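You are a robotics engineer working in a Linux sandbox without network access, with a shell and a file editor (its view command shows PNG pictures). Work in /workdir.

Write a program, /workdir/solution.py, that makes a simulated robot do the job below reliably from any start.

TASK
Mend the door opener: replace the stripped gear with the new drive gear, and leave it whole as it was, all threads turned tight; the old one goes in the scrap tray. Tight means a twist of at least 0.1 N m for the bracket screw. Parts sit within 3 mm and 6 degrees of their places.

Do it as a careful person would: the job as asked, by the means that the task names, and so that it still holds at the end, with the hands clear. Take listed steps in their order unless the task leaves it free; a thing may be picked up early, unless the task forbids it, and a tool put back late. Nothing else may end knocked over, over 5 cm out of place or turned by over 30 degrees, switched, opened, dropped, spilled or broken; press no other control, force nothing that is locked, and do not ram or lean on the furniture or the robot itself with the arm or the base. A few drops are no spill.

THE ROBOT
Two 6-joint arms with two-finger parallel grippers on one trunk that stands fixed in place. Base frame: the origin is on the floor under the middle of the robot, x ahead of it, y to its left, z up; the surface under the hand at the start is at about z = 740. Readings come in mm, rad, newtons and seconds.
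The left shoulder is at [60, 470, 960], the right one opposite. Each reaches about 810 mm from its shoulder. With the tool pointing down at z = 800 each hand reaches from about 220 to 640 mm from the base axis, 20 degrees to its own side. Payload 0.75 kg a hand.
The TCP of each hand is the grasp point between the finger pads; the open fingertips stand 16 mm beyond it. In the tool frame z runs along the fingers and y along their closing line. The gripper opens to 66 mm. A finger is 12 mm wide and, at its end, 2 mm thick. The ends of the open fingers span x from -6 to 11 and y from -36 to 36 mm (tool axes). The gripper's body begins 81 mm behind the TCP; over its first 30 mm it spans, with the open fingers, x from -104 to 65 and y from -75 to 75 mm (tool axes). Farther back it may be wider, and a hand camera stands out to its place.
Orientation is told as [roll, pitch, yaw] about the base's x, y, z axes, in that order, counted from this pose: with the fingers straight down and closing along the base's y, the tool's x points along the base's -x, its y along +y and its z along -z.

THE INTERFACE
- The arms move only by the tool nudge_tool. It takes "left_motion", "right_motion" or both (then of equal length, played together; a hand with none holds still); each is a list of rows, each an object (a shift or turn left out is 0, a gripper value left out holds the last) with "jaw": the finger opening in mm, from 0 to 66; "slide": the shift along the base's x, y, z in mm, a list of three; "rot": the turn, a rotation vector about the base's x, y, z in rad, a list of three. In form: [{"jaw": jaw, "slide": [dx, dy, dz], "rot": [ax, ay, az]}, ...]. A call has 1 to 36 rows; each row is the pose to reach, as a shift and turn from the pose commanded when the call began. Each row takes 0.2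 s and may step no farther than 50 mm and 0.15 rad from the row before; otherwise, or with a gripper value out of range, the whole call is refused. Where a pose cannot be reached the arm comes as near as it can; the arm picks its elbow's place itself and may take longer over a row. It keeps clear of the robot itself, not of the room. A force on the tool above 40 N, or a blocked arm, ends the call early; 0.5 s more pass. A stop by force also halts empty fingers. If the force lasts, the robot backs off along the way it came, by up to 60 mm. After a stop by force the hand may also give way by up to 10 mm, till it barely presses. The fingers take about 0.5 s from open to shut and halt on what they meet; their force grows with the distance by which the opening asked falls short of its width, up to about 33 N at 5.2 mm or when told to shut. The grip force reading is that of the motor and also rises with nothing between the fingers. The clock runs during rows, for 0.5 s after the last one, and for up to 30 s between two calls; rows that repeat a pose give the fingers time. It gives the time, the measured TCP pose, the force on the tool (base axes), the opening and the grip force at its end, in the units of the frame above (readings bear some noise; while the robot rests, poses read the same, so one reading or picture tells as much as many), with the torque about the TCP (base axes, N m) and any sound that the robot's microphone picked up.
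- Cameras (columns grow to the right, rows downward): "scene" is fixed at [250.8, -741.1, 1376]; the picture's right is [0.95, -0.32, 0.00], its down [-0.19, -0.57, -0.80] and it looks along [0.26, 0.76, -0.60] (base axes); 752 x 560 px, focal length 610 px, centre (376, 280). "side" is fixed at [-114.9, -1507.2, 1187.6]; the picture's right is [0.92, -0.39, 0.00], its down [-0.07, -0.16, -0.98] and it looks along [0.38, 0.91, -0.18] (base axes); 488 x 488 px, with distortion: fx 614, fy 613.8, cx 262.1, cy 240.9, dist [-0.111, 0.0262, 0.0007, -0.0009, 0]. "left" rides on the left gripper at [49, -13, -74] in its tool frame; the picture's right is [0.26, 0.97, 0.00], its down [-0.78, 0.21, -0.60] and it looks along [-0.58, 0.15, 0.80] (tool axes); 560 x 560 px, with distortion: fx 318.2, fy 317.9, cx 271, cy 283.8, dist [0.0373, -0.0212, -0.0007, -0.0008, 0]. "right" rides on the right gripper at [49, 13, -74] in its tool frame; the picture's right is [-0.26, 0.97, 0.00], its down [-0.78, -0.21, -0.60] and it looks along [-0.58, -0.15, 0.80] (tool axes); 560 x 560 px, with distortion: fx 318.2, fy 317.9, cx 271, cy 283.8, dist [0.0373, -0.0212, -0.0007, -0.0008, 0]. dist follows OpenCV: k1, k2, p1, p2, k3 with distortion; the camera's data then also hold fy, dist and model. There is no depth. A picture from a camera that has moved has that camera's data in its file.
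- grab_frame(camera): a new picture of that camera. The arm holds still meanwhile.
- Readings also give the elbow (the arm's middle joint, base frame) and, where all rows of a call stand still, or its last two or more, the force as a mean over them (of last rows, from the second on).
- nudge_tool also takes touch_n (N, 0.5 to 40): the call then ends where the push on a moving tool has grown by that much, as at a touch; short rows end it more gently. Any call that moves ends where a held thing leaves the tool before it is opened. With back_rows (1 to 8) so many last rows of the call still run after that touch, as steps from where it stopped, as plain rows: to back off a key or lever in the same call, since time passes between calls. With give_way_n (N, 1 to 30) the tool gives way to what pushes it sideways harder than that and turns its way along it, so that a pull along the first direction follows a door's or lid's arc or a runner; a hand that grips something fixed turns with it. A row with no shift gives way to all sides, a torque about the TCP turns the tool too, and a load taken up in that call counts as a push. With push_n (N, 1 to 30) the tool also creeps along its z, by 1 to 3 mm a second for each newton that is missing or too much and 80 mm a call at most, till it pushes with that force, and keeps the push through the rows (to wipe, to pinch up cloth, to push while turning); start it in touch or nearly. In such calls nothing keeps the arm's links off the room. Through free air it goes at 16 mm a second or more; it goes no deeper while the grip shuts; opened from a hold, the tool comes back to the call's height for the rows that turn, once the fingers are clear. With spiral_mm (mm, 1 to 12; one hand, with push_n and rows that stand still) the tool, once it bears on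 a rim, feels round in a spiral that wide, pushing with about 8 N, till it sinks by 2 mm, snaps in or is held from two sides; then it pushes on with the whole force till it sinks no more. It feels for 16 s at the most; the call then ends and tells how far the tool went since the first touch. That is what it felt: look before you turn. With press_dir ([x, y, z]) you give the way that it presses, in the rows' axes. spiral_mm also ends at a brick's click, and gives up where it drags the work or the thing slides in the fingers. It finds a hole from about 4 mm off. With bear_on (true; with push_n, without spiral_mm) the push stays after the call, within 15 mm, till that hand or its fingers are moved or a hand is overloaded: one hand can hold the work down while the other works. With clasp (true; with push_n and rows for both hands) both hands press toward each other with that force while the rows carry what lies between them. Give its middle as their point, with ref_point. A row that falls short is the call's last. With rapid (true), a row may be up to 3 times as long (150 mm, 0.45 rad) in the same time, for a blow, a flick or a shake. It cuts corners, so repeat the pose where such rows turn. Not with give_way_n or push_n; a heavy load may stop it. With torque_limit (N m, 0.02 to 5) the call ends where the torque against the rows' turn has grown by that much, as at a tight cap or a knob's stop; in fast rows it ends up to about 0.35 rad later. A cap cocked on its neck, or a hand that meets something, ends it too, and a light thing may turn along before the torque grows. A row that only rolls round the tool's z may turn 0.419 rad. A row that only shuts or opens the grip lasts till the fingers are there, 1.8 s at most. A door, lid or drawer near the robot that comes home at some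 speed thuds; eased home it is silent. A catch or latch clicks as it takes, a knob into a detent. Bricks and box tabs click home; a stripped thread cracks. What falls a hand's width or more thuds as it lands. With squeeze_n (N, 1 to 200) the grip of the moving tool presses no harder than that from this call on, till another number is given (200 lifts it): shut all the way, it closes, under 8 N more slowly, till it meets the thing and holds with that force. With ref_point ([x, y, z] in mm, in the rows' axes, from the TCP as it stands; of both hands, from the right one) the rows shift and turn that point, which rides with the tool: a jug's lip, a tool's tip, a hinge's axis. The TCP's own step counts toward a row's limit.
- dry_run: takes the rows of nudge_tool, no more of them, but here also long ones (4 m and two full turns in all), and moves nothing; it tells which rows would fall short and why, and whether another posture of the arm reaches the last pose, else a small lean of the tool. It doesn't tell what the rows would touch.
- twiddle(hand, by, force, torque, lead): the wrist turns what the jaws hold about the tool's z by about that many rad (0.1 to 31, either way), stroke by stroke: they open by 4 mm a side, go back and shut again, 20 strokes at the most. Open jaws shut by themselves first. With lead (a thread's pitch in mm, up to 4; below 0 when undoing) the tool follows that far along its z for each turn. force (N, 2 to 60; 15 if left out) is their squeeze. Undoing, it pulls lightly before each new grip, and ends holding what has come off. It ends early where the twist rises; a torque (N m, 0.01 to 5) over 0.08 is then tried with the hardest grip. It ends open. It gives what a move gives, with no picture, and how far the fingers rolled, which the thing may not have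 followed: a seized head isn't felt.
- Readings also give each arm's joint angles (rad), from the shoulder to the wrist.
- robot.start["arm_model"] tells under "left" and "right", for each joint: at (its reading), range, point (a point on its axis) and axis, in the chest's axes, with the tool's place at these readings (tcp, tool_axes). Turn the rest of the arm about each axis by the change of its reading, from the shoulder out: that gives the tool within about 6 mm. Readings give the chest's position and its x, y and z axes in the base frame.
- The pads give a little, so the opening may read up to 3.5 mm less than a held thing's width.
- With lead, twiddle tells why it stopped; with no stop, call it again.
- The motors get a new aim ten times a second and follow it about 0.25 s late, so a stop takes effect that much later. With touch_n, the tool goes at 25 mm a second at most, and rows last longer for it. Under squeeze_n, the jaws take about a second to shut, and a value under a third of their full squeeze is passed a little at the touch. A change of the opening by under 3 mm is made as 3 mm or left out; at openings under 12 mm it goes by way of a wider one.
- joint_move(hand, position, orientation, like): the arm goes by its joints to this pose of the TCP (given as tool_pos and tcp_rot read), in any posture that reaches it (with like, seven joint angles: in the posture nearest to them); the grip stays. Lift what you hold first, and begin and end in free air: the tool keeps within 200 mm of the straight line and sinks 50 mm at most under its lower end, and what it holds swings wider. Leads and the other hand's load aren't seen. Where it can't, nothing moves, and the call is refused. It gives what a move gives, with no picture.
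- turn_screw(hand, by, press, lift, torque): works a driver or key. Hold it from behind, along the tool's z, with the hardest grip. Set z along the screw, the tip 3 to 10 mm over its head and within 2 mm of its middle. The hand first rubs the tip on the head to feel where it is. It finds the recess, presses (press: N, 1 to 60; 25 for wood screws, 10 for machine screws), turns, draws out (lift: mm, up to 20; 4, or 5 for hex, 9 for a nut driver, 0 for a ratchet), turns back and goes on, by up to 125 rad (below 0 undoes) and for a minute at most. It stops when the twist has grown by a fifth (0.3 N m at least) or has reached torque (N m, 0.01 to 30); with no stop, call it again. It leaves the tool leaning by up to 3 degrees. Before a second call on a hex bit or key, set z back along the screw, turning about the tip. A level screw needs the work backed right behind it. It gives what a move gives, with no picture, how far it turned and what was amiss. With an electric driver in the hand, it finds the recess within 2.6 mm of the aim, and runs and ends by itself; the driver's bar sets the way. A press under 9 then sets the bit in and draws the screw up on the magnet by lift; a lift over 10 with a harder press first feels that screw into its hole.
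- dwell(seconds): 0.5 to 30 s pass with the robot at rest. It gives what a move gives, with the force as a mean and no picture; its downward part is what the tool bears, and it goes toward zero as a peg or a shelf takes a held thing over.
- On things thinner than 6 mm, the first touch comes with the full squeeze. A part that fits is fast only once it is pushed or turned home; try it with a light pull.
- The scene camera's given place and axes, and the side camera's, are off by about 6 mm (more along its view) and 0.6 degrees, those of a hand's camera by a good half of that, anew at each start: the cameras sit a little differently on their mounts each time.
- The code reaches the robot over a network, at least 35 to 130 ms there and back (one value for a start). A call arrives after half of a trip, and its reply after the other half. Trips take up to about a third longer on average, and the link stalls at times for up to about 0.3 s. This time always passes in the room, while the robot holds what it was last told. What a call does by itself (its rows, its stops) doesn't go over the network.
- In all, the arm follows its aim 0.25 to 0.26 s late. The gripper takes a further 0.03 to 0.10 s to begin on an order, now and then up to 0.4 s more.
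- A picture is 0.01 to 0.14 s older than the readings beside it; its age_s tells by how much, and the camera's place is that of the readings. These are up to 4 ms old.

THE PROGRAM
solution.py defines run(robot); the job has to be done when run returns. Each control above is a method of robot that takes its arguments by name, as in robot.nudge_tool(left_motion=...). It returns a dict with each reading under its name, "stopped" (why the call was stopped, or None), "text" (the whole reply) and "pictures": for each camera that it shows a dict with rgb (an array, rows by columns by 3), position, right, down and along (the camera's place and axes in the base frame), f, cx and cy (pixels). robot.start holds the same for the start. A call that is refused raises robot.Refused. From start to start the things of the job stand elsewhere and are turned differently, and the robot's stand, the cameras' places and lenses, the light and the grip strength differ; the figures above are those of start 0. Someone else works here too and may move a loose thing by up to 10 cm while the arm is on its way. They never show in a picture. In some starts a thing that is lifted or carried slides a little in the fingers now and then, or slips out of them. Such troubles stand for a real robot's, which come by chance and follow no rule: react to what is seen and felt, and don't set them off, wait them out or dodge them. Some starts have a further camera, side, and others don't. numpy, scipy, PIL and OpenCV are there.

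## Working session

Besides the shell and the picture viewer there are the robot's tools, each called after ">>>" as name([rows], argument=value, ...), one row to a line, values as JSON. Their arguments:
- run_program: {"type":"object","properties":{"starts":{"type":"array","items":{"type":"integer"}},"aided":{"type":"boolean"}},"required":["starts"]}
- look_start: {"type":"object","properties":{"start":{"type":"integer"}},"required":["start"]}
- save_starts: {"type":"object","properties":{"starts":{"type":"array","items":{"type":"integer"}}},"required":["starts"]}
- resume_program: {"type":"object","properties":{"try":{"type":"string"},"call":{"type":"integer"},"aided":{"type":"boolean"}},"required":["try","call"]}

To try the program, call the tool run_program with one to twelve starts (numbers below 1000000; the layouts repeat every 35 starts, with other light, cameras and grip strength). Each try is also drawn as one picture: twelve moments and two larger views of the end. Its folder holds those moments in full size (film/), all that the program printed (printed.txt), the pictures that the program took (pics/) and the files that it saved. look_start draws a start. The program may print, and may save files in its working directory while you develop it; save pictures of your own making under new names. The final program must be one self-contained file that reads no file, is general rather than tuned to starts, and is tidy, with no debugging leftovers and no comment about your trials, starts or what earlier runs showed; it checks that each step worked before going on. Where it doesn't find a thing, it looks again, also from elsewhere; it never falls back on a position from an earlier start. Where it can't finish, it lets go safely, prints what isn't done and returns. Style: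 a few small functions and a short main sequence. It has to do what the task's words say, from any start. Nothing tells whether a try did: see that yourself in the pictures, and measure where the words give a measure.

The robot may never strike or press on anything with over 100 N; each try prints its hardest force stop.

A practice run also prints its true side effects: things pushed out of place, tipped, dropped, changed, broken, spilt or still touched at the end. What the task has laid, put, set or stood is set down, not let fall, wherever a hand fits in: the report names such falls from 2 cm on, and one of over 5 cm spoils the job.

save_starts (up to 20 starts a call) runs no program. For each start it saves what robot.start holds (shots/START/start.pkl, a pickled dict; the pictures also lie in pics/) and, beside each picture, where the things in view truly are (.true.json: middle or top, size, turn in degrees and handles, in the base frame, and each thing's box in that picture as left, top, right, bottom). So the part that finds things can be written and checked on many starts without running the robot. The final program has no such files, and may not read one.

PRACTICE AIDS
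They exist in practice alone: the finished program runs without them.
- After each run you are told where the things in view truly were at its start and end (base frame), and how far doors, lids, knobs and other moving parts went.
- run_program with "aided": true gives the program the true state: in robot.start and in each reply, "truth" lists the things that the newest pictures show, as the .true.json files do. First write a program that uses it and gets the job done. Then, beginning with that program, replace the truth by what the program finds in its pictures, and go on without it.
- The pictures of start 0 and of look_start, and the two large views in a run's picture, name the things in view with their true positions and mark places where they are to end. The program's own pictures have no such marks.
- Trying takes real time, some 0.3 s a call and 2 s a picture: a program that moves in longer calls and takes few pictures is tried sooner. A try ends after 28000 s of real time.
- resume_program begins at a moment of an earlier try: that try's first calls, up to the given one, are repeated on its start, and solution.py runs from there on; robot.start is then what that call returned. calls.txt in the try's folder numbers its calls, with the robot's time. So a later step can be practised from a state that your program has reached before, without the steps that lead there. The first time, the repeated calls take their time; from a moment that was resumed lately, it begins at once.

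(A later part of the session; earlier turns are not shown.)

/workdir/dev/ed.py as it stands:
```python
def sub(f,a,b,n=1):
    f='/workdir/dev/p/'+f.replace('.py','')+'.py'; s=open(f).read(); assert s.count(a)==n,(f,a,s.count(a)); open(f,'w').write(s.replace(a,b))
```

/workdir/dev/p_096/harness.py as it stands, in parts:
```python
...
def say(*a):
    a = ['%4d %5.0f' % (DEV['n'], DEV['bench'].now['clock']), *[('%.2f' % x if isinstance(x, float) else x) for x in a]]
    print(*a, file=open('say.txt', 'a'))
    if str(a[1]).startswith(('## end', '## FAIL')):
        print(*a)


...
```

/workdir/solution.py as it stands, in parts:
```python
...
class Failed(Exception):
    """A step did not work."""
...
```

>>> run_program(starts=[1019,1017,1022,422,455,456,457,458,459,460,461,462], aided=true)

```text
start 1019: the program ran to its end; ended at 1573 s after 962 calls; force stops 0; side effects: none; picture: runs/098_start1019/film.png
truly, at the start (base frame, mm): new drive gear middle [366.0, 326.0, 755.0], turned 27.0 degrees; bearing bracket middle [350.0, 60.0, 818.0], turned -90.0 degrees; chain sprocket middle [350.0, 60.0, 833.0], turned -90.0 degrees; bracket screw middle [350.0, 118.0, 811.0], turned -90.0 degrees; bracket screw middle [350.0, 2.0, 811.0], turned -90.0 degrees; shaft cap middle [350.0, 60.0, 851.0], turned -90.0 degrees; stripped gear middle [350.0, 60.0, 789.0], turned -90.0 degrees; scrap tray inside top [466.0, -116.0, 744.0], turned 13.0 degrees; cross screwdriver middle [315.0, -286.0, 848.0], turned -118.0 degrees; screw block middle [323.0, -224.0, 775.0], turned -100.0 degrees; scrap tray middle [466.0, -116.0, 754.0], turned -77.0 degrees; leaflet middle [698.0, 137.0, 873.0], turned -90.0 degrees
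truly, at the end (base frame, mm): new drive gear middle [350.0, 60.0, 789.0], turned -21.0 degrees; bearing bracket middle [350.0, 59.0, 818.0], turned -91.0 degrees; chain sprocket middle [350.0, 60.0, 833.0], turned -91.0 degrees; bracket screw middle [350.0, 118.0, 811.0], turned -113.0 degrees; bracket screw middle [350.0, 2.0, 811.0], turned -141.0 degrees; shaft cap middle [350.0, 60.0, 851.0], turned -90.0 degrees; stripped gear middle [467.0, -113.0, 759.0], turned -131.0 degrees; scrap tray inside top [467.0, -116.0, 744.0], turned 13.0 degrees; cross screwdriver middle [309.0, -286.0, 848.0], turned -47.0 degrees; screw block middle [324.0, -223.0, 775.0], turned -100.0 degrees
 962  1573 ## end 17 cpu 41.07

start 1017: the program ran to its end; ended at 1523 s after 948 calls; force stops 0; side effects: none; picture: runs/098_start1017/film.png
truly, at the start (base frame, mm): new drive gear middle [603.0, 124.0, 755.0], turned 151.0 degrees; bearing bracket middle [450.0, 60.0, 818.0], turned -90.0 degrees; chain sprocket middle [450.0, 60.0, 833.0], turned -90.0 degrees; bracket screw middle [450.0, 118.0, 811.0], turned -90.0 degrees; bracket screw middle [450.0, 2.0, 811.0], turned -90.0 degrees; shaft cap middle [450.0, 60.0, 851.0], turned -90.0 degrees; stripped gear middle [450.0, 60.0, 789.0], turned -90.0 degrees; scrap tray inside top [627.0, -147.0, 744.0], turned 11.0 degrees; cross screwdriver middle [332.0, -287.0, 848.0], turned -124.0 degrees; screw block middle [346.0, -225.0, 775.0], turned -106.0 degrees; scrap tray middle [627.0, -147.0, 754.0], turned -79.0 degrees
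truly, at the end (base frame, mm): new drive gear middle [450.0, 60.0, 789.0], turned 151.0 degrees; bearing bracket middle [450.0, 61.0, 818.0], turned -91.0 degrees; chain sprocket middle [450.0, 60.0, 833.0], turned -90.0 degrees; bracket screw middle [450.0, 118.0, 811.0], turned -156.0 degrees; bracket screw middle [450.0, 2.0, 811.0], turned -137.0 degrees; shaft cap middle [450.0, 60.0, 851.0], turned -83.0 degrees; stripped gear middle [635.0, -154.0, 759.0], turned -114.0 degrees; scrap tray inside top [627.0, -147.0, 744.0], turned 11.0 degrees; cross screwdriver middle [327.0, -286.0, 848.0], turned -61.0 degrees; screw block middle [348.0, -226.0, 775.0], turned -105.0 degrees
 948  1523 ## end 17 cpu 32.29

start 1022: the program ran to its end; ended at 1560 s after 961 calls; force stops 0; side effects: none; picture: runs/098_start1022/film.png
truly, at the start (base frame, mm): new drive gear middle [641.0, 381.0, 755.0], turned -109.0 degrees; bearing bracket middle [450.0, -40.0, 818.0], turned -90.0 degrees; chain sprocket middle [450.0, -40.0, 833.0], turned -90.0 degrees; bracket screw middle [450.0, 18.0, 811.0], turned -90.0 degrees; bracket screw middle [450.0, -98.0, 811.0], turned -90.0 degrees; shaft cap middle [450.0, -40.0, 851.0], turned -90.0 degrees; stripped gear middle [450.0, -40.0, 789.0], turned -90.0 degrees; scrap tray inside top [575.0, -323.0, 744.0], turned -16.0 degrees; cross screwdriver middle [345.0, -405.0, 848.0], turned -97.0 degrees; screw block middle [330.0, -343.0, 775.0], turned -79.0 degrees; scrap tray middle [575.0, -323.0, 754.0], turned -106.0 degrees; leaflet middle [692.0, 30.0, 873.0], turned -89.0 degrees
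truly, at the end (base frame, mm): new drive gear middle [450.0, -40.0, 789.0], turned -152.0 degrees; bearing bracket middle [450.0, -40.0, 818.0], turned -91.0 degrees; chain sprocket middle [450.0, -39.0, 833.0], turned -95.0 degrees; bracket screw middle [450.0, 18.0, 811.0], turned -140.0 degrees; bracket screw middle [450.0, -98.0, 811.0], turned -98.0 degrees; shaft cap middle [450.0, -40.0, 851.0], turned -93.0 degrees; stripped gear middle [577.0, -325.0, 759.0], turned -162.0 degrees; scrap tray inside top [575.0, -323.0, 744.0], turned -16.0 degrees; cross screwdriver middle [341.0, -407.0, 848.0], turned -31.0 degrees; screw block middle [332.0, -343.0, 775.0], turned -78.0 degrees; scrap tray middle [575.0, -323.0, 754.0], turned -106.0 degrees
 961  1560 ## end 17 cpu 36.38

start 422: the program ran to its end; ended at 1544 s after 988 calls; force stops 0; side effects: none; picture: runs/098_start422/film.png
truly, at the start (base frame, mm): new drive gear middle [603.0, 124.0, 755.0], turned 151.0 degrees; bearing bracket middle [450.0, 60.0, 818.0], turned -90.0 degrees; chain sprocket middle [450.0, 60.0, 833.0], turned -90.0 degrees; bracket screw middle [450.0, 118.0, 811.0], turned -90.0 degrees; bracket screw middle [450.0, 2.0, 811.0], turned -90.0 degrees; shaft cap middle [450.0, 60.0, 851.0], turned -90.0 degrees; stripped gear middle [450.0, 60.0, 789.0], turned -90.0 degrees; scrap tray inside top [627.0, -147.0, 744.0], turned 11.0 degrees; cross screwdriver middle [332.0, -287.0, 848.0], turned -124.0 degrees; screw block middle [346.0, -225.0, 775.0], turned -106.0 degrees; scrap tray middle [627.0, -147.0, 754.0], turned -79.0 degrees
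truly, at the end (base frame, mm): new drive gear middle [450.0, 60.0, 789.0], turned 159.0 degrees; bearing bracket middle [450.0, 61.0, 818.0], turned -91.0 degrees; chain sprocket middle [450.0, 60.0, 833.0], turned -85.0 degrees; bracket screw middle [450.0, 118.0, 811.0], turned -163.0 degrees; bracket screw middle [450.0, 2.0, 811.0], turned -179.0 degrees; shaft cap middle [450.0, 60.0, 851.0], turned -86.0 degrees; stripped gear middle [633.0, -141.0, 759.0], turned -114.0 degrees; scrap tray inside top [627.0, -147.0, 744.0], turned 11.0 degrees; cross screwdriver middle [326.0, -286.0, 848.0], turned -50.0 degrees; screw block middle [347.0, -225.0, 775.0], turned -105.0 degrees
 988  1544 ## end 17 cpu 34.12

start 455: the program ran to its end; ended at 1626 s after 1025 calls; force stops 0; side effects: none; picture: runs/098_start455/film.png
truly, at the start (base frame, mm): new drive gear middle [483.0, 324.0, 755.0], turned -6.0 degrees; bearing bracket middle [450.0, -40.0, 818.0], turned -90.0 degrees; chain sprocket middle [450.0, -40.0, 833.0], turned -90.0 degrees; bracket screw middle [450.0, 18.0, 811.0], turned -90.0 degrees; bracket screw middle [450.0, -98.0, 811.0], turned -90.0 degrees; shaft cap middle [450.0, -40.0, 851.0], turned -90.0 degrees; stripped gear middle [450.0, -40.0, 789.0], turned -90.0 degrees; scrap tray inside top [547.0, -323.0, 744.0], turned 4.0 degrees; cross screwdriver middle [424.0, -339.0, 848.0], turned -96.0 degrees; screw block middle [408.0, -278.0, 775.0], turned -78.0 degrees
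truly, at the end (base frame, mm): new drive gear middle [450.0, -40.0, 789.0], turned -15.0 degrees; bearing bracket middle [450.0, -41.0, 818.0], turned -90.0 degrees; chain sprocket middle [450.0, -40.0, 833.0], turned -94.0 degrees; bracket screw middle [450.0, 18.0, 811.0], turned 154.0 degrees; bracket screw middle [450.0, -98.0, 811.0], turned -71.0 degrees; shaft cap middle [450.0, -40.0, 851.0], turned -91.0 degrees; stripped gear middle [550.0, -321.0, 759.0], turned -81.0 degrees; scrap tray inside top [547.0, -323.0, 744.0], turned 4.0 degrees; cross screwdriver middle [418.0, -341.0, 848.0], turned -33.0 degrees; screw block middle [408.0, -278.0, 775.0], turned -77.0 degrees; scrap tray middle [547.0, -323.0, 754.0], turned -86.0 degrees
1025  1626 ## end 17 cpu 36.03

start 456: the program ran to its end; ended at 1663 s after 1075 calls; force stops 0; side effects: none; picture: runs/098_start456/film.png
truly, at the start (base frame, mm): new drive gear middle [377.0, 179.0, 755.0], turned -69.0 degrees; bearing bracket middle [450.0, -90.0, 818.0], turned -90.0 degrees; chain sprocket middle [450.0, -90.0, 833.0], turned -90.0 degrees; bracket screw middle [450.0, -32.0, 811.0], turned -90.0 degrees; bracket screw middle [450.0, -148.0, 811.0], turned -90.0 degrees; shaft cap middle [450.0, -90.0, 851.0], turned -90.0 degrees; stripped gear middle [450.0, -90.0, 789.0], turned -90.0 degrees; scrap tray inside top [601.0, -303.0, 744.0], turned 0.0 degrees; cross screwdriver middle [458.0, -364.0, 848.0], turned -91.0 degrees; screw block middle [437.0, -304.0, 775.0], turned -73.0 degrees; scrap tray middle [601.0, -303.0, 754.0], turned -90.0 degrees
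truly, at the end (base frame, mm): new drive gear middle [450.0, -89.0, 789.0], turned -150.0 degrees; bearing bracket middle [450.0, -89.0, 818.0], turned -90.0 degrees; chain sprocket middle [450.0, -90.0, 833.0], turned -99.0 degrees; bracket screw middle [450.0, -32.0, 811.0], turned -105.0 degrees; bracket screw middle [450.0, -148.0, 811.0], turned -87.0 degrees; shaft cap middle [450.0, -90.0, 851.0], turned -99.0 degrees; stripped gear middle [614.0, -312.0, 759.0], turned -79.0 degrees; scrap tray inside top [601.0, -303.0, 744.0], turned 0.0 degrees; cross screwdriver middle [453.0, -367.0, 848.0], turned -22.0 degrees; screw block middle [437.0, -304.0, 775.0], turned -73.0 degrees; scrap tray middle [601.0, -303.0, 754.0], turned -90.0 degrees
1075  1663 ## end 17 cpu 47.72

start 457: the program ran to its end; ended at 1573 s after 1017 calls; force stops 0; side effects: none; picture: runs/098_start457/film.png
truly, at the start (base frame, mm): new drive gear middle [603.0, 124.0, 755.0], turned 151.0 degrees; bearing bracket middle [450.0, 60.0, 818.0], turned -90.0 degrees; chain sprocket middle [450.0, 60.0, 833.0], turned -90.0 degrees; bracket screw middle [450.0, 118.0, 811.0], turned -90.0 degrees; bracket screw middle [450.0, 2.0, 811.0], turned -90.0 degrees; shaft cap middle [450.0, 60.0, 851.0], turned -90.0 degrees; stripped gear middle [450.0, 60.0, 789.0], turned -90.0 degrees; scrap tray inside top [627.0, -147.0, 744.0], turned 11.0 degrees; cross screwdriver middle [332.0, -287.0, 848.0], turned -124.0 degrees; screw block middle [346.0, -225.0, 775.0], turned -106.0 degrees; scrap tray middle [627.0, -147.0, 754.0], turned -79.0 degrees
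truly, at the end (base frame, mm): new drive gear middle [450.0, 59.0, 789.0], turned 93.0 degrees; bearing bracket middle [450.0, 60.0, 818.0], turned -89.0 degrees; chain sprocket middle [450.0, 60.0, 833.0], turned -84.0 degrees; bracket screw middle [450.0, 118.0, 811.0], turned -141.0 degrees; bracket screw middle [450.0, 2.0, 811.0], turned 39.0 degrees; shaft cap middle [450.0, 60.0, 851.0], turned -83.0 degrees; stripped gear middle [633.0, -142.0, 759.0], turned -115.0 degrees; scrap tray inside top [627.0, -147.0, 744.0], turned 11.0 degrees; cross screwdriver middle [332.0, -288.0, 848.0], turned -41.0 degrees; screw block middle [350.0, -223.0, 775.0], turned -104.0 degrees
1017  1573 ## end 17 cpu 34.89

start 458: the program ran to its end; ended at 1549 s after 987 calls; force stops 0; side effects: none; picture: runs/098_start458/film.png
truly, at the start (base frame, mm): new drive gear middle [480.0, 429.0, 755.0], turned -46.0 degrees; bearing bracket middle [450.0, 60.0, 818.0], turned -90.0 degrees; chain sprocket middle [450.0, 60.0, 833.0], turned -90.0 degrees; bracket screw middle [450.0, 118.0, 811.0], turned -90.0 degrees; bracket screw middle [450.0, 2.0, 811.0], turned -90.0 degrees; shaft cap middle [450.0, 60.0, 851.0], turned -90.0 degrees; stripped gear middle [450.0, 60.0, 789.0], turned -90.0 degrees; scrap tray inside top [545.0, -194.0, 744.0], turned 16.0 degrees; cross screwdriver middle [352.0, -187.0, 848.0], turned -95.0 degrees; screw block middle [334.0, -126.0, 775.0], turned -77.0 degrees; scrap tray middle [545.0, -194.0, 754.0], turned -74.0 degrees; leaflet middle [787.0, 200.0, 873.0], turned -88.0 degrees
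truly, at the end (base frame, mm): new drive gear middle [450.0, 60.0, 789.0], turned -128.0 degrees; bearing bracket middle [450.0, 61.0, 818.0], turned -90.0 degrees; chain sprocket middle [450.0, 60.0, 833.0], turned -83.0 degrees; bracket screw middle [450.0, 118.0, 811.0], turned -125.0 degrees; shaft cap middle [450.0, 60.0, 851.0], turned -84.0 degrees; stripped gear middle [549.0, -191.0, 759.0], turned -114.0 degrees; scrap tray inside top [545.0, -194.0, 744.0], turned 16.0 degrees; cross screwdriver middle [347.0, -192.0, 848.0], turned -19.0 degrees; screw block middle [335.0, -127.0, 775.0], turned -77.0 degrees
 987  1549 ## end 17 cpu 33.40

start 459: the program ran to its end; ended at 1490 s after 924 calls; force stops 0; side effects: none; picture: runs/098_start459/film.png
truly, at the start (base frame, mm): new drive gear middle [366.0, 326.0, 755.0], turned 27.0 degrees; bearing bracket middle [350.0, 60.0, 818.0], turned -90.0 degrees; chain sprocket middle [350.0, 60.0, 833.0], turned -90.0 degrees; bracket screw middle [350.0, 118.0, 811.0], turned -90.0 degrees; bracket screw middle [350.0, 2.0, 811.0], turned -90.0 degrees; shaft cap middle [350.0, 60.0, 851.0], turned -90.0 degrees; stripped gear middle [350.0, 60.0, 789.0], turned -90.0 degrees; scrap tray inside top [466.0, -116.0, 744.0], turned 13.0 degrees; cross screwdriver middle [315.0, -286.0, 848.0], turned -118.0 degrees; scrap tray middle [466.0, -116.0, 754.0], turned -77.0 degrees; screw block middle [323.0, -224.0, 775.0], turned -100.0 degrees; leaflet middle [698.0, 137.0, 873.0], turned -90.0 degrees
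truly, at the end (base frame, mm): new drive gear middle [350.0, 60.0, 789.0], turned -3.0 degrees; bearing bracket middle [350.0, 60.0, 818.0], turned -91.0 degrees; chain sprocket middle [350.0, 60.0, 833.0], turned -91.0 degrees; bracket screw middle [350.0, 118.0, 811.0], turned -126.0 degrees; bracket screw middle [350.0, 2.0, 811.0], turned -140.0 degrees; shaft cap middle [350.0, 60.0, 851.0], turned -90.0 degrees; stripped gear middle [468.0, -113.0, 759.0], turned -133.0 degrees; scrap tray inside top [467.0, -116.0, 744.0], turned 13.0 degrees; cross screwdriver middle [310.0, -289.0, 848.0], turned -38.0 degrees; screw block middle [325.0, -224.0, 775.0], turned -100.0 degrees
 924  1490 ## end 17 cpu 38.66

start 460: the program ran to its end; ended at 1531 s after 924 calls; force stops 0; side effects: none; picture: runs/098_start460/film.png
truly, at the start (base frame, mm): new drive gear middle [399.0, 272.0, 755.0], turned -113.0 degrees; bearing bracket middle [400.0, -40.0, 818.0], turned -90.0 degrees; chain sprocket middle [400.0, -40.0, 833.0], turned -90.0 degrees; bracket screw middle [400.0, 18.0, 811.0], turned -90.0 degrees; bracket screw middle [400.0, -98.0, 811.0], turned -90.0 degrees; shaft cap middle [400.0, -40.0, 851.0], turned -90.0 degrees; stripped gear middle [400.0, -40.0, 789.0], turned -90.0 degrees; scrap tray inside top [538.0, -281.0, 744.0], turned -7.0 degrees; cross screwdriver middle [424.0, -335.0, 848.0], turned -105.0 degrees; screw block middle [418.0, -272.0, 775.0], turned -87.0 degrees; scrap tray middle [538.0, -281.0, 754.0], turned -97.0 degrees
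truly, at the end (base frame, mm): new drive gear middle [400.0, -40.0, 789.0], turned -138.0 degrees; bearing bracket middle [400.0, -39.0, 818.0], turned -91.0 degrees; chain sprocket middle [400.0, -40.0, 833.0], turned -92.0 degrees; bracket screw middle [400.0, 18.0, 811.0], turned -137.0 degrees; shaft cap middle [400.0, -40.0, 851.0], turned -68.0 degrees; stripped gear middle [542.0, -283.0, 759.0], turned -162.0 degrees; scrap tray inside top [538.0, -281.0, 744.0], turned -7.0 degrees; cross screwdriver middle [419.0, -336.0, 848.0], turned -37.0 degrees; screw block middle [419.0, -272.0, 775.0], turned -86.0 degrees; scrap tray middle [538.0, -281.0, 754.0], turned -97.0 degrees
 924  1531 ## end 17 cpu 32.78

start 461: the program ran to its end; ended at 1515 s after 925 calls; force stops 0; side effects: none; picture: runs/098_start461/film.png
truly, at the start (base frame, mm): new drive gear middle [635.0, 357.0, 755.0], turned 88.0 degrees; bearing bracket middle [400.0, 10.0, 818.0], turned -90.0 degrees; chain sprocket middle [400.0, 10.0, 833.0], turned -90.0 degrees; bracket screw middle [400.0, 68.0, 811.0], turned -90.0 degrees; bracket screw middle [400.0, -48.0, 811.0], turned -90.0 degrees; shaft cap middle [400.0, 10.0, 851.0], turned -90.0 degrees; stripped gear middle [400.0, 10.0, 789.0], turned -90.0 degrees; scrap tray inside top [520.0, -204.0, 744.0], turned 21.0 degrees; cross screwdriver middle [294.0, -321.0, 848.0], turned -114.0 degrees; screw block middle [299.0, -258.0, 775.0], turned -96.0 degrees; scrap tray middle [520.0, -204.0, 754.0], turned -69.0 degrees; leaflet middle [719.0, -56.0, 873.0], turned -87.0 degrees
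truly, at the end (base frame, mm): new drive gear middle [400.0, 10.0, 789.0], turned 10.0 degrees; bearing bracket middle [400.0, 10.0, 818.0], turned -91.0 degrees; chain sprocket middle [400.0, 10.0, 833.0], turned -90.0 degrees; bracket screw middle [400.0, 68.0, 811.0], turned 173.0 degrees; bracket screw middle [400.0, -48.0, 811.0], turned -105.0 degrees; shaft cap middle [400.0, 10.0, 851.0], turned -111.0 degrees; stripped gear middle [521.0, -203.0, 759.0], turned -156.0 degrees; scrap tray inside top [520.0, -204.0, 744.0], turned 21.0 degrees; cross screwdriver middle [295.0, -321.0, 848.0], turned -135.0 degrees; screw block middle [298.0, -258.0, 775.0], turned -97.0 degrees; scrap tray middle [520.0, -204.0, 754.0], turned -69.0 degrees
 925  1515 ## end 17 cpu 37.75

start 462: the program ran to its end; ended at 1576 s after 951 calls; force stops 0; side effects: none; picture: runs/098_start462/film.png
truly, at the start (base frame, mm): new drive gear middle [641.0, 381.0, 755.0], turned -109.0 degrees; bearing bracket middle [450.0, -40.0, 818.0], turned -90.0 degrees; chain sprocket middle [450.0, -40.0, 833.0], turned -90.0 degrees; bracket screw middle [450.0, 18.0, 811.0], turned -90.0 degrees; bracket screw middle [450.0, -98.0, 811.0], turned -90.0 degrees; shaft cap middle [450.0, -40.0, 851.0], turned -90.0 degrees; stripped gear middle [450.0, -40.0, 789.0], turned -90.0 degrees; scrap tray inside top [575.0, -323.0, 744.0], turned -16.0 degrees; cross screwdriver middle [345.0, -405.0, 848.0], turned -97.0 degrees; screw block middle [330.0, -343.0, 775.0], turned -79.0 degrees; leaflet middle [692.0, 30.0, 873.0], turned -89.0 degrees; scrap tray middle [575.0, -323.0, 754.0], turned -106.0 degrees
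truly, at the end (base frame, mm): new drive gear middle [450.0, -39.0, 789.0], turned -155.0 degrees; bearing bracket middle [450.0, -40.0, 818.0], turned -91.0 degrees; chain sprocket middle [450.0, -40.0, 833.0], turned -95.0 degrees; bracket screw middle [450.0, 18.0, 811.0], turned -139.0 degrees; bracket screw middle [450.0, -98.0, 811.0], turned -140.0 degrees; shaft cap middle [450.0, -40.0, 851.0], turned -94.0 degrees; stripped gear middle [576.0, -320.0, 759.0], turned -142.0 degrees; scrap tray inside top [575.0, -323.0, 744.0], turned -16.0 degrees; cross screwdriver middle [344.0, -409.0, 848.0], turned -36.0 degrees; screw block middle [331.0, -344.0, 775.0], turned -78.0 degrees; scrap tray middle [575.0, -323.0, 754.0], turned -106.0 degrees
 951  1576 ## end 17 cpu 36.30
```

```bash
cd /workdir/dev; cat g26.py; python3 g26.py 98 | cut -c1-230 | head -70
```

```text
import sys,glob,re
for r in sys.argv[1:]:
  for d in sorted(glob.glob(f'/workdir/runs/{int(r):03d}_*')):
    out=[];cur=None;tip=None
    for l in open(d+'/say.txt'):
        w=l.split()
        if len(w)<3: continue
        if w[2]=='##' and 'tighten' in l: out.append(w[6][0].upper())
        if w[2]=='tip' and '[' in l: tip=float(re.findall(r'\[([^\]]*)\]',l)[0].split()[0])
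        if w[2]=='lean': cur=dict(lean=float(w[4]),tip=tip,s=[]); out.append(cur)
        if w[2]=='sweep' and cur:
            m=re.findall(r'\[([^\]]*)\]',l); cur['s'].append((float(w[3]),float(l.split(']')[2].split('[')[0]),float(m[2].split(',')[0]) if len(m)>2 and m[2] else 0))
    def f(c):
        if isinstance(c,str): return c
        s=c['s']
        if not s: return '(-)'
        eng=[a for (a,t,y),(_,_,y0) in zip(s[1:],s) if abs(y-y0)>2]
        return '(%.2f x%.0f %s t%.2f)'%(c['lean'],c['tip'],'e%.1f:%d'%(eng[0],len(eng)) if eng else '--',max(t for _,t,_ in s))
    if out: print(d[-12:],' '.join(map(f,out[:12])))
98_start1017 R (0.00 x57 e0.0:5 t0.39) L (0.19 x55 e-0.2:6 t0.43)
98_start1019 R (0.00 x54 e-0.2:5 t0.44) L (0.06 x52 e0.2:5 t0.39)
98_start1022 R (0.00 x54 e0.7:4 t0.40) L (0.00 x55 e0.1:5 t0.33)
098_start422 R (0.00 x56 e-0.4:6 t0.11) (0.00 x56 e0.6:16 t0.45) L (0.20 x57 e-0.4:5 t0.37)
098_start455 R (0.00 x54 e-0.5:3 t0.36) L (0.00 x55 e0.7:16 t0.08) (0.00 x47 e0.8:15 t0.08) (0.00 x48 e0.8:17 t0.11) (0.00 x49 e0.6:7 t0.28)
098_start456 R (0.00 x54 e-0.6:4 t0.40) L (0.00 x55 e0.8:6 t0.37)
098_start457 R (0.00 x58 e-0.1:5 t0.41) L (0.18 x58 e-0.2:1 t0.12) (0.17 x59 e-0.2:4 t0.39)
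098_start458 R (0.00 x55 e0.8:5 t0.31) L (0.19 x55 e0.1:5 t0.39)
098_start459 R (0.00 x58 e-0.2:5 t0.41) L (0.01 x58 e0.0:5 t0.38)
098_start460 R (0.00 x60 e-0.3:4 t0.41) L (0.00 x61 e-0.3:3 t0.40)
098_start461 R (0.00 x54 e0.6:5 t0.34) L (0.00 x54 e0.5:4 t0.39)
098_start462 R (0.00 x55 e-0.1:4 t0.39) L (0.00 x55 e-0.2:4 t0.36)
```

```bash
cd /workdir/dev; cat > q5.py <<'EOF'
"""screw yaw along the driver sweeps, from the truth"""
import sys,glob,re
for a in sys.argv[2:]:
    d=glob.glob(f'/workdir/runs/{int(sys.argv[1]):03d}_start{a}')[0]; print(d[-13:]); row=[]
    for l in open(d+'/say.txt'):
        w=l.split()
        if len(w)<3: continue
        if w[2] in('##','lean') and row: print('    ',' '.join(row[:2]),'...',' '.join(row[-7:])); row=[]
        if w[2]=='##' and 'tighten' in l: print('  ',w[6])
        if w[2]=='sweep':
            m=re.findall(r'\[([^\]]*)\]',l); row.append('%s:%.2f'%(m[2].replace(' ','') if len(m)>2 else '',float(l.split(']')[2].split('[')[0])))
EOF
python3 q5.py 98 455 456 457 1022 422; grep -m2 sweep ../runs/098_start455/say.txt; grep -n "sweep'" p/h_driver.py | cut -c1-300
```

```text
/098_start455
   right
     -52.0:0.02 -52.0:0.05 ... -52.0:-0.02 -52.0:0.08 -52.0:0.09 -54.0:0.11 -59.0:0.24 -65.0:0.30 -71.0:0.36
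   left
     106.0:0.04 106.0:0.08 ... 47.0:0.06 40.0:0.08 34.0:0.03 27.0:0.07 21.0:0.07 13.0:-0.06 5.0:0.07
     5.0:-0.02 -2.0:0.04 ... -48.0:0.04 -52.0:-0.00 -58.0:0.07 -64.0:0.04 -69.0:0.04 -76.0:0.06 -83.0:0.08
     -85.0:0.04 -91.0:0.09 ... -140.0:-0.02 -146.0:0.05 -152.0:0.08 -159.0:0.04 -164.0:0.11 -170.0:0.03 -173.0:0.05
     -173.0:0.02 -173.0:0.01 ... -175.0:0.09 179.0:0.08 176.0:0.07 171.0:0.10 165.0:0.18 159.0:0.28 154.0:0.28
/098_start456
   right
     -59.0:0.06 -59.0:0.09 ... -61.0:0.08 -63.0:0.05 -64.0:0.12 -69.0:0.15 -75.0:0.23 -81.0:0.32 -87.0:0.40
   left
     -70.0:0.10 -75.0:0.09 ... -75.0:0.09 -77.0:0.06 -82.0:0.12 -88.0:0.21 -93.0:0.27 -99.0:0.29 -105.0:0.37
/098_start457
   right
     68.0:0.00 68.0:0.03 ... 68.0:0.03 67.0:0.07 62.0:0.17 56.0:0.21 50.0:0.27 45.0:0.41 39.0:0.38
   left
     -113.0:-0.01 -113.0:-0.03 ... -118.0:0.03 -118.0:-0.01 -118.0:0.08 -118.0:0.05 -118.0:0.10 -118.0:0.07 -118.0:0.04
     -118.0:0.08 -118.0:0.08 ... -118.0:-0.01 -118.0:-0.01 -118.0:0.02 -122.0:0.16 -128.0:0.16 -134.0:0.31 -141.0:0.39
098_start1022
   right
     -73.0:0.12 -75.0:0.15 ... -73.0:0.12 -75.0:0.15 -81.0:0.20 -87.0:0.23 -92.0:0.32 -98.0:0.40
   left
     -110.0:0.01 -110.0:-0.01 ... -114.0:0.05 -115.0:0.03 -117.0:0.05 -123.0:0.07 -129.0:0.23 -134.0:0.33 -140.0:0.33
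/098_start422
   right
     -56.0:0.05 -56.0:-0.06 ... -54.0:0.02 -60.0:0.06 -67.0:0.06 -73.0:0.06 -80.0:0.11 -86.0:0.09 -89.0:0.09
     -89.0:0.05 -89.0:0.03 ... -145.0:0.07 -150.0:0.11 -153.0:0.17 -159.0:0.22 -165.0:0.30 -172.0:0.25 -179.0:0.45
   left
     -131.0:-0.06 -132.0:0.03 ... -132.0:0.00 -133.0:0.10 -139.0:0.15 -146.0:0.14 -151.0:0.26 -157.0:0.30 -163.0:0.37
 740  1194   sweep 0.90 [-0.65  0.52 -0.72] [ 2.99 -4.69  7.4 ] 0.02 [-52.0]
 741  1194   sweep 0.79 [-0.4   0.71 -0.75] [ 0.15 -2.5   9.4 ] 0.05 [-52.0]
137:        say('  sweep', angle, (arm.true() @ driver.held)[:3, 3] - head, arm.get('ft_force') @ T[:3, :3], twists[-1], [t['yaw'] for t in DEV.get('truth', []) if t['name'] == 'bracket screw' and abs(t['centre'][1] - head[1]) < 30])  #D
```

```bash
cd /workdir/dev; grep -n -A14 "^def attempt" p/y_main.py; cat > e42.py <<'EOF'
from ed import sub
sub('y_main', """                raise Failed(trouble) from trouble
""", """                raise Failed(trouble) from trouble
            print(f'Trying again: {trouble}.')
""")
EOF
PYTHONPATH=. python3 e42.py; rm -rf p_099; cp -r p p_099; python3 mp.py final; python3 lint.py | grep -v nodoc | cut -c1-100; awk 'length>120' ../solution.py; diff final_096.py ../solution.py
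```

```text
52:def attempt(bench, action, *arguments):
53-    """Do one step, and start it over after a miss."""
54-    for tries_left in range(6, -1, -1):
55-        try:
56-            if tries_left < 6:
57-                recover(bench)
58-            return action(bench, *arguments)
59-        except (Missed, bench.robot.Refused) as trouble:
60-            say('MISSED', trouble)  #D
61-            if not tries_left:
62-                raise Failed(trouble) from trouble
63-
64-
65-def give_up(bench):
66-    """Put away what is held, and take the hands clear."""
unused def run
red 176 unused ['b']
blue 180 unused ['g']
set_down 1137 unused ['part']
[(25, 'make_things'), (23, 'survey'), (23, 'stand_driver'), (22, 'fit'), (21, 'spin'), (21, 'go'), (
341c341,342
<     detail, standoff, T, held, misses, fell, askew = None, 15, None, None, 0, False, False
---
>     detail, standoff, ends_alike = None, 15, False
>     T, held, misses, searches, fell, askew = None, None, 0, 0, False, False
377c378,381
<         return best_fit(self.fit(view, T, (20, 20, 6), (.02, .02)) for T in guesses)
---
>         fits = [self.fit(view, T, (20, 20, 6), (.02, .02)) for T in guesses]
>         if fits and self.ends_alike:
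>             fits.append(self.fit(view, best_fit(fits)[0] @ level((0, 0, 0), np.pi), (20, 20, 6), (.02, .02)))
>         return best_fit(fits)
414c418
<                     (0, -60, 197), patch=(34, 34), turns=24, grain=1, sure=.7, shown=.9),
---
>                     (0, -60, 197), patch=(34, 34), turns=24, grain=1, sure=.7, shown=.9, ends_alike=True),
838,839c842,846
<         """Pictures from ever more places, those nearest to the thing's last place first."""
<         yield self.scene()
---
>         """Pictures from ever more places, those nearest to the thing's last place first.
> 
>         Each new search for a thing turns to the scene camera later, so that one picture cannot mislead it for good.
>         """
>         thing.searches += 1
844c851,853
<         for arm, T in places:
---
>         for count, (arm, T) in enumerate(places, 1):
>             if count >= min(thing.searches, 4):
>                 yield self.scene()
847d855
<             yield self.scene()
1526a1535
>             print(f'Trying again: {trouble}.')
```

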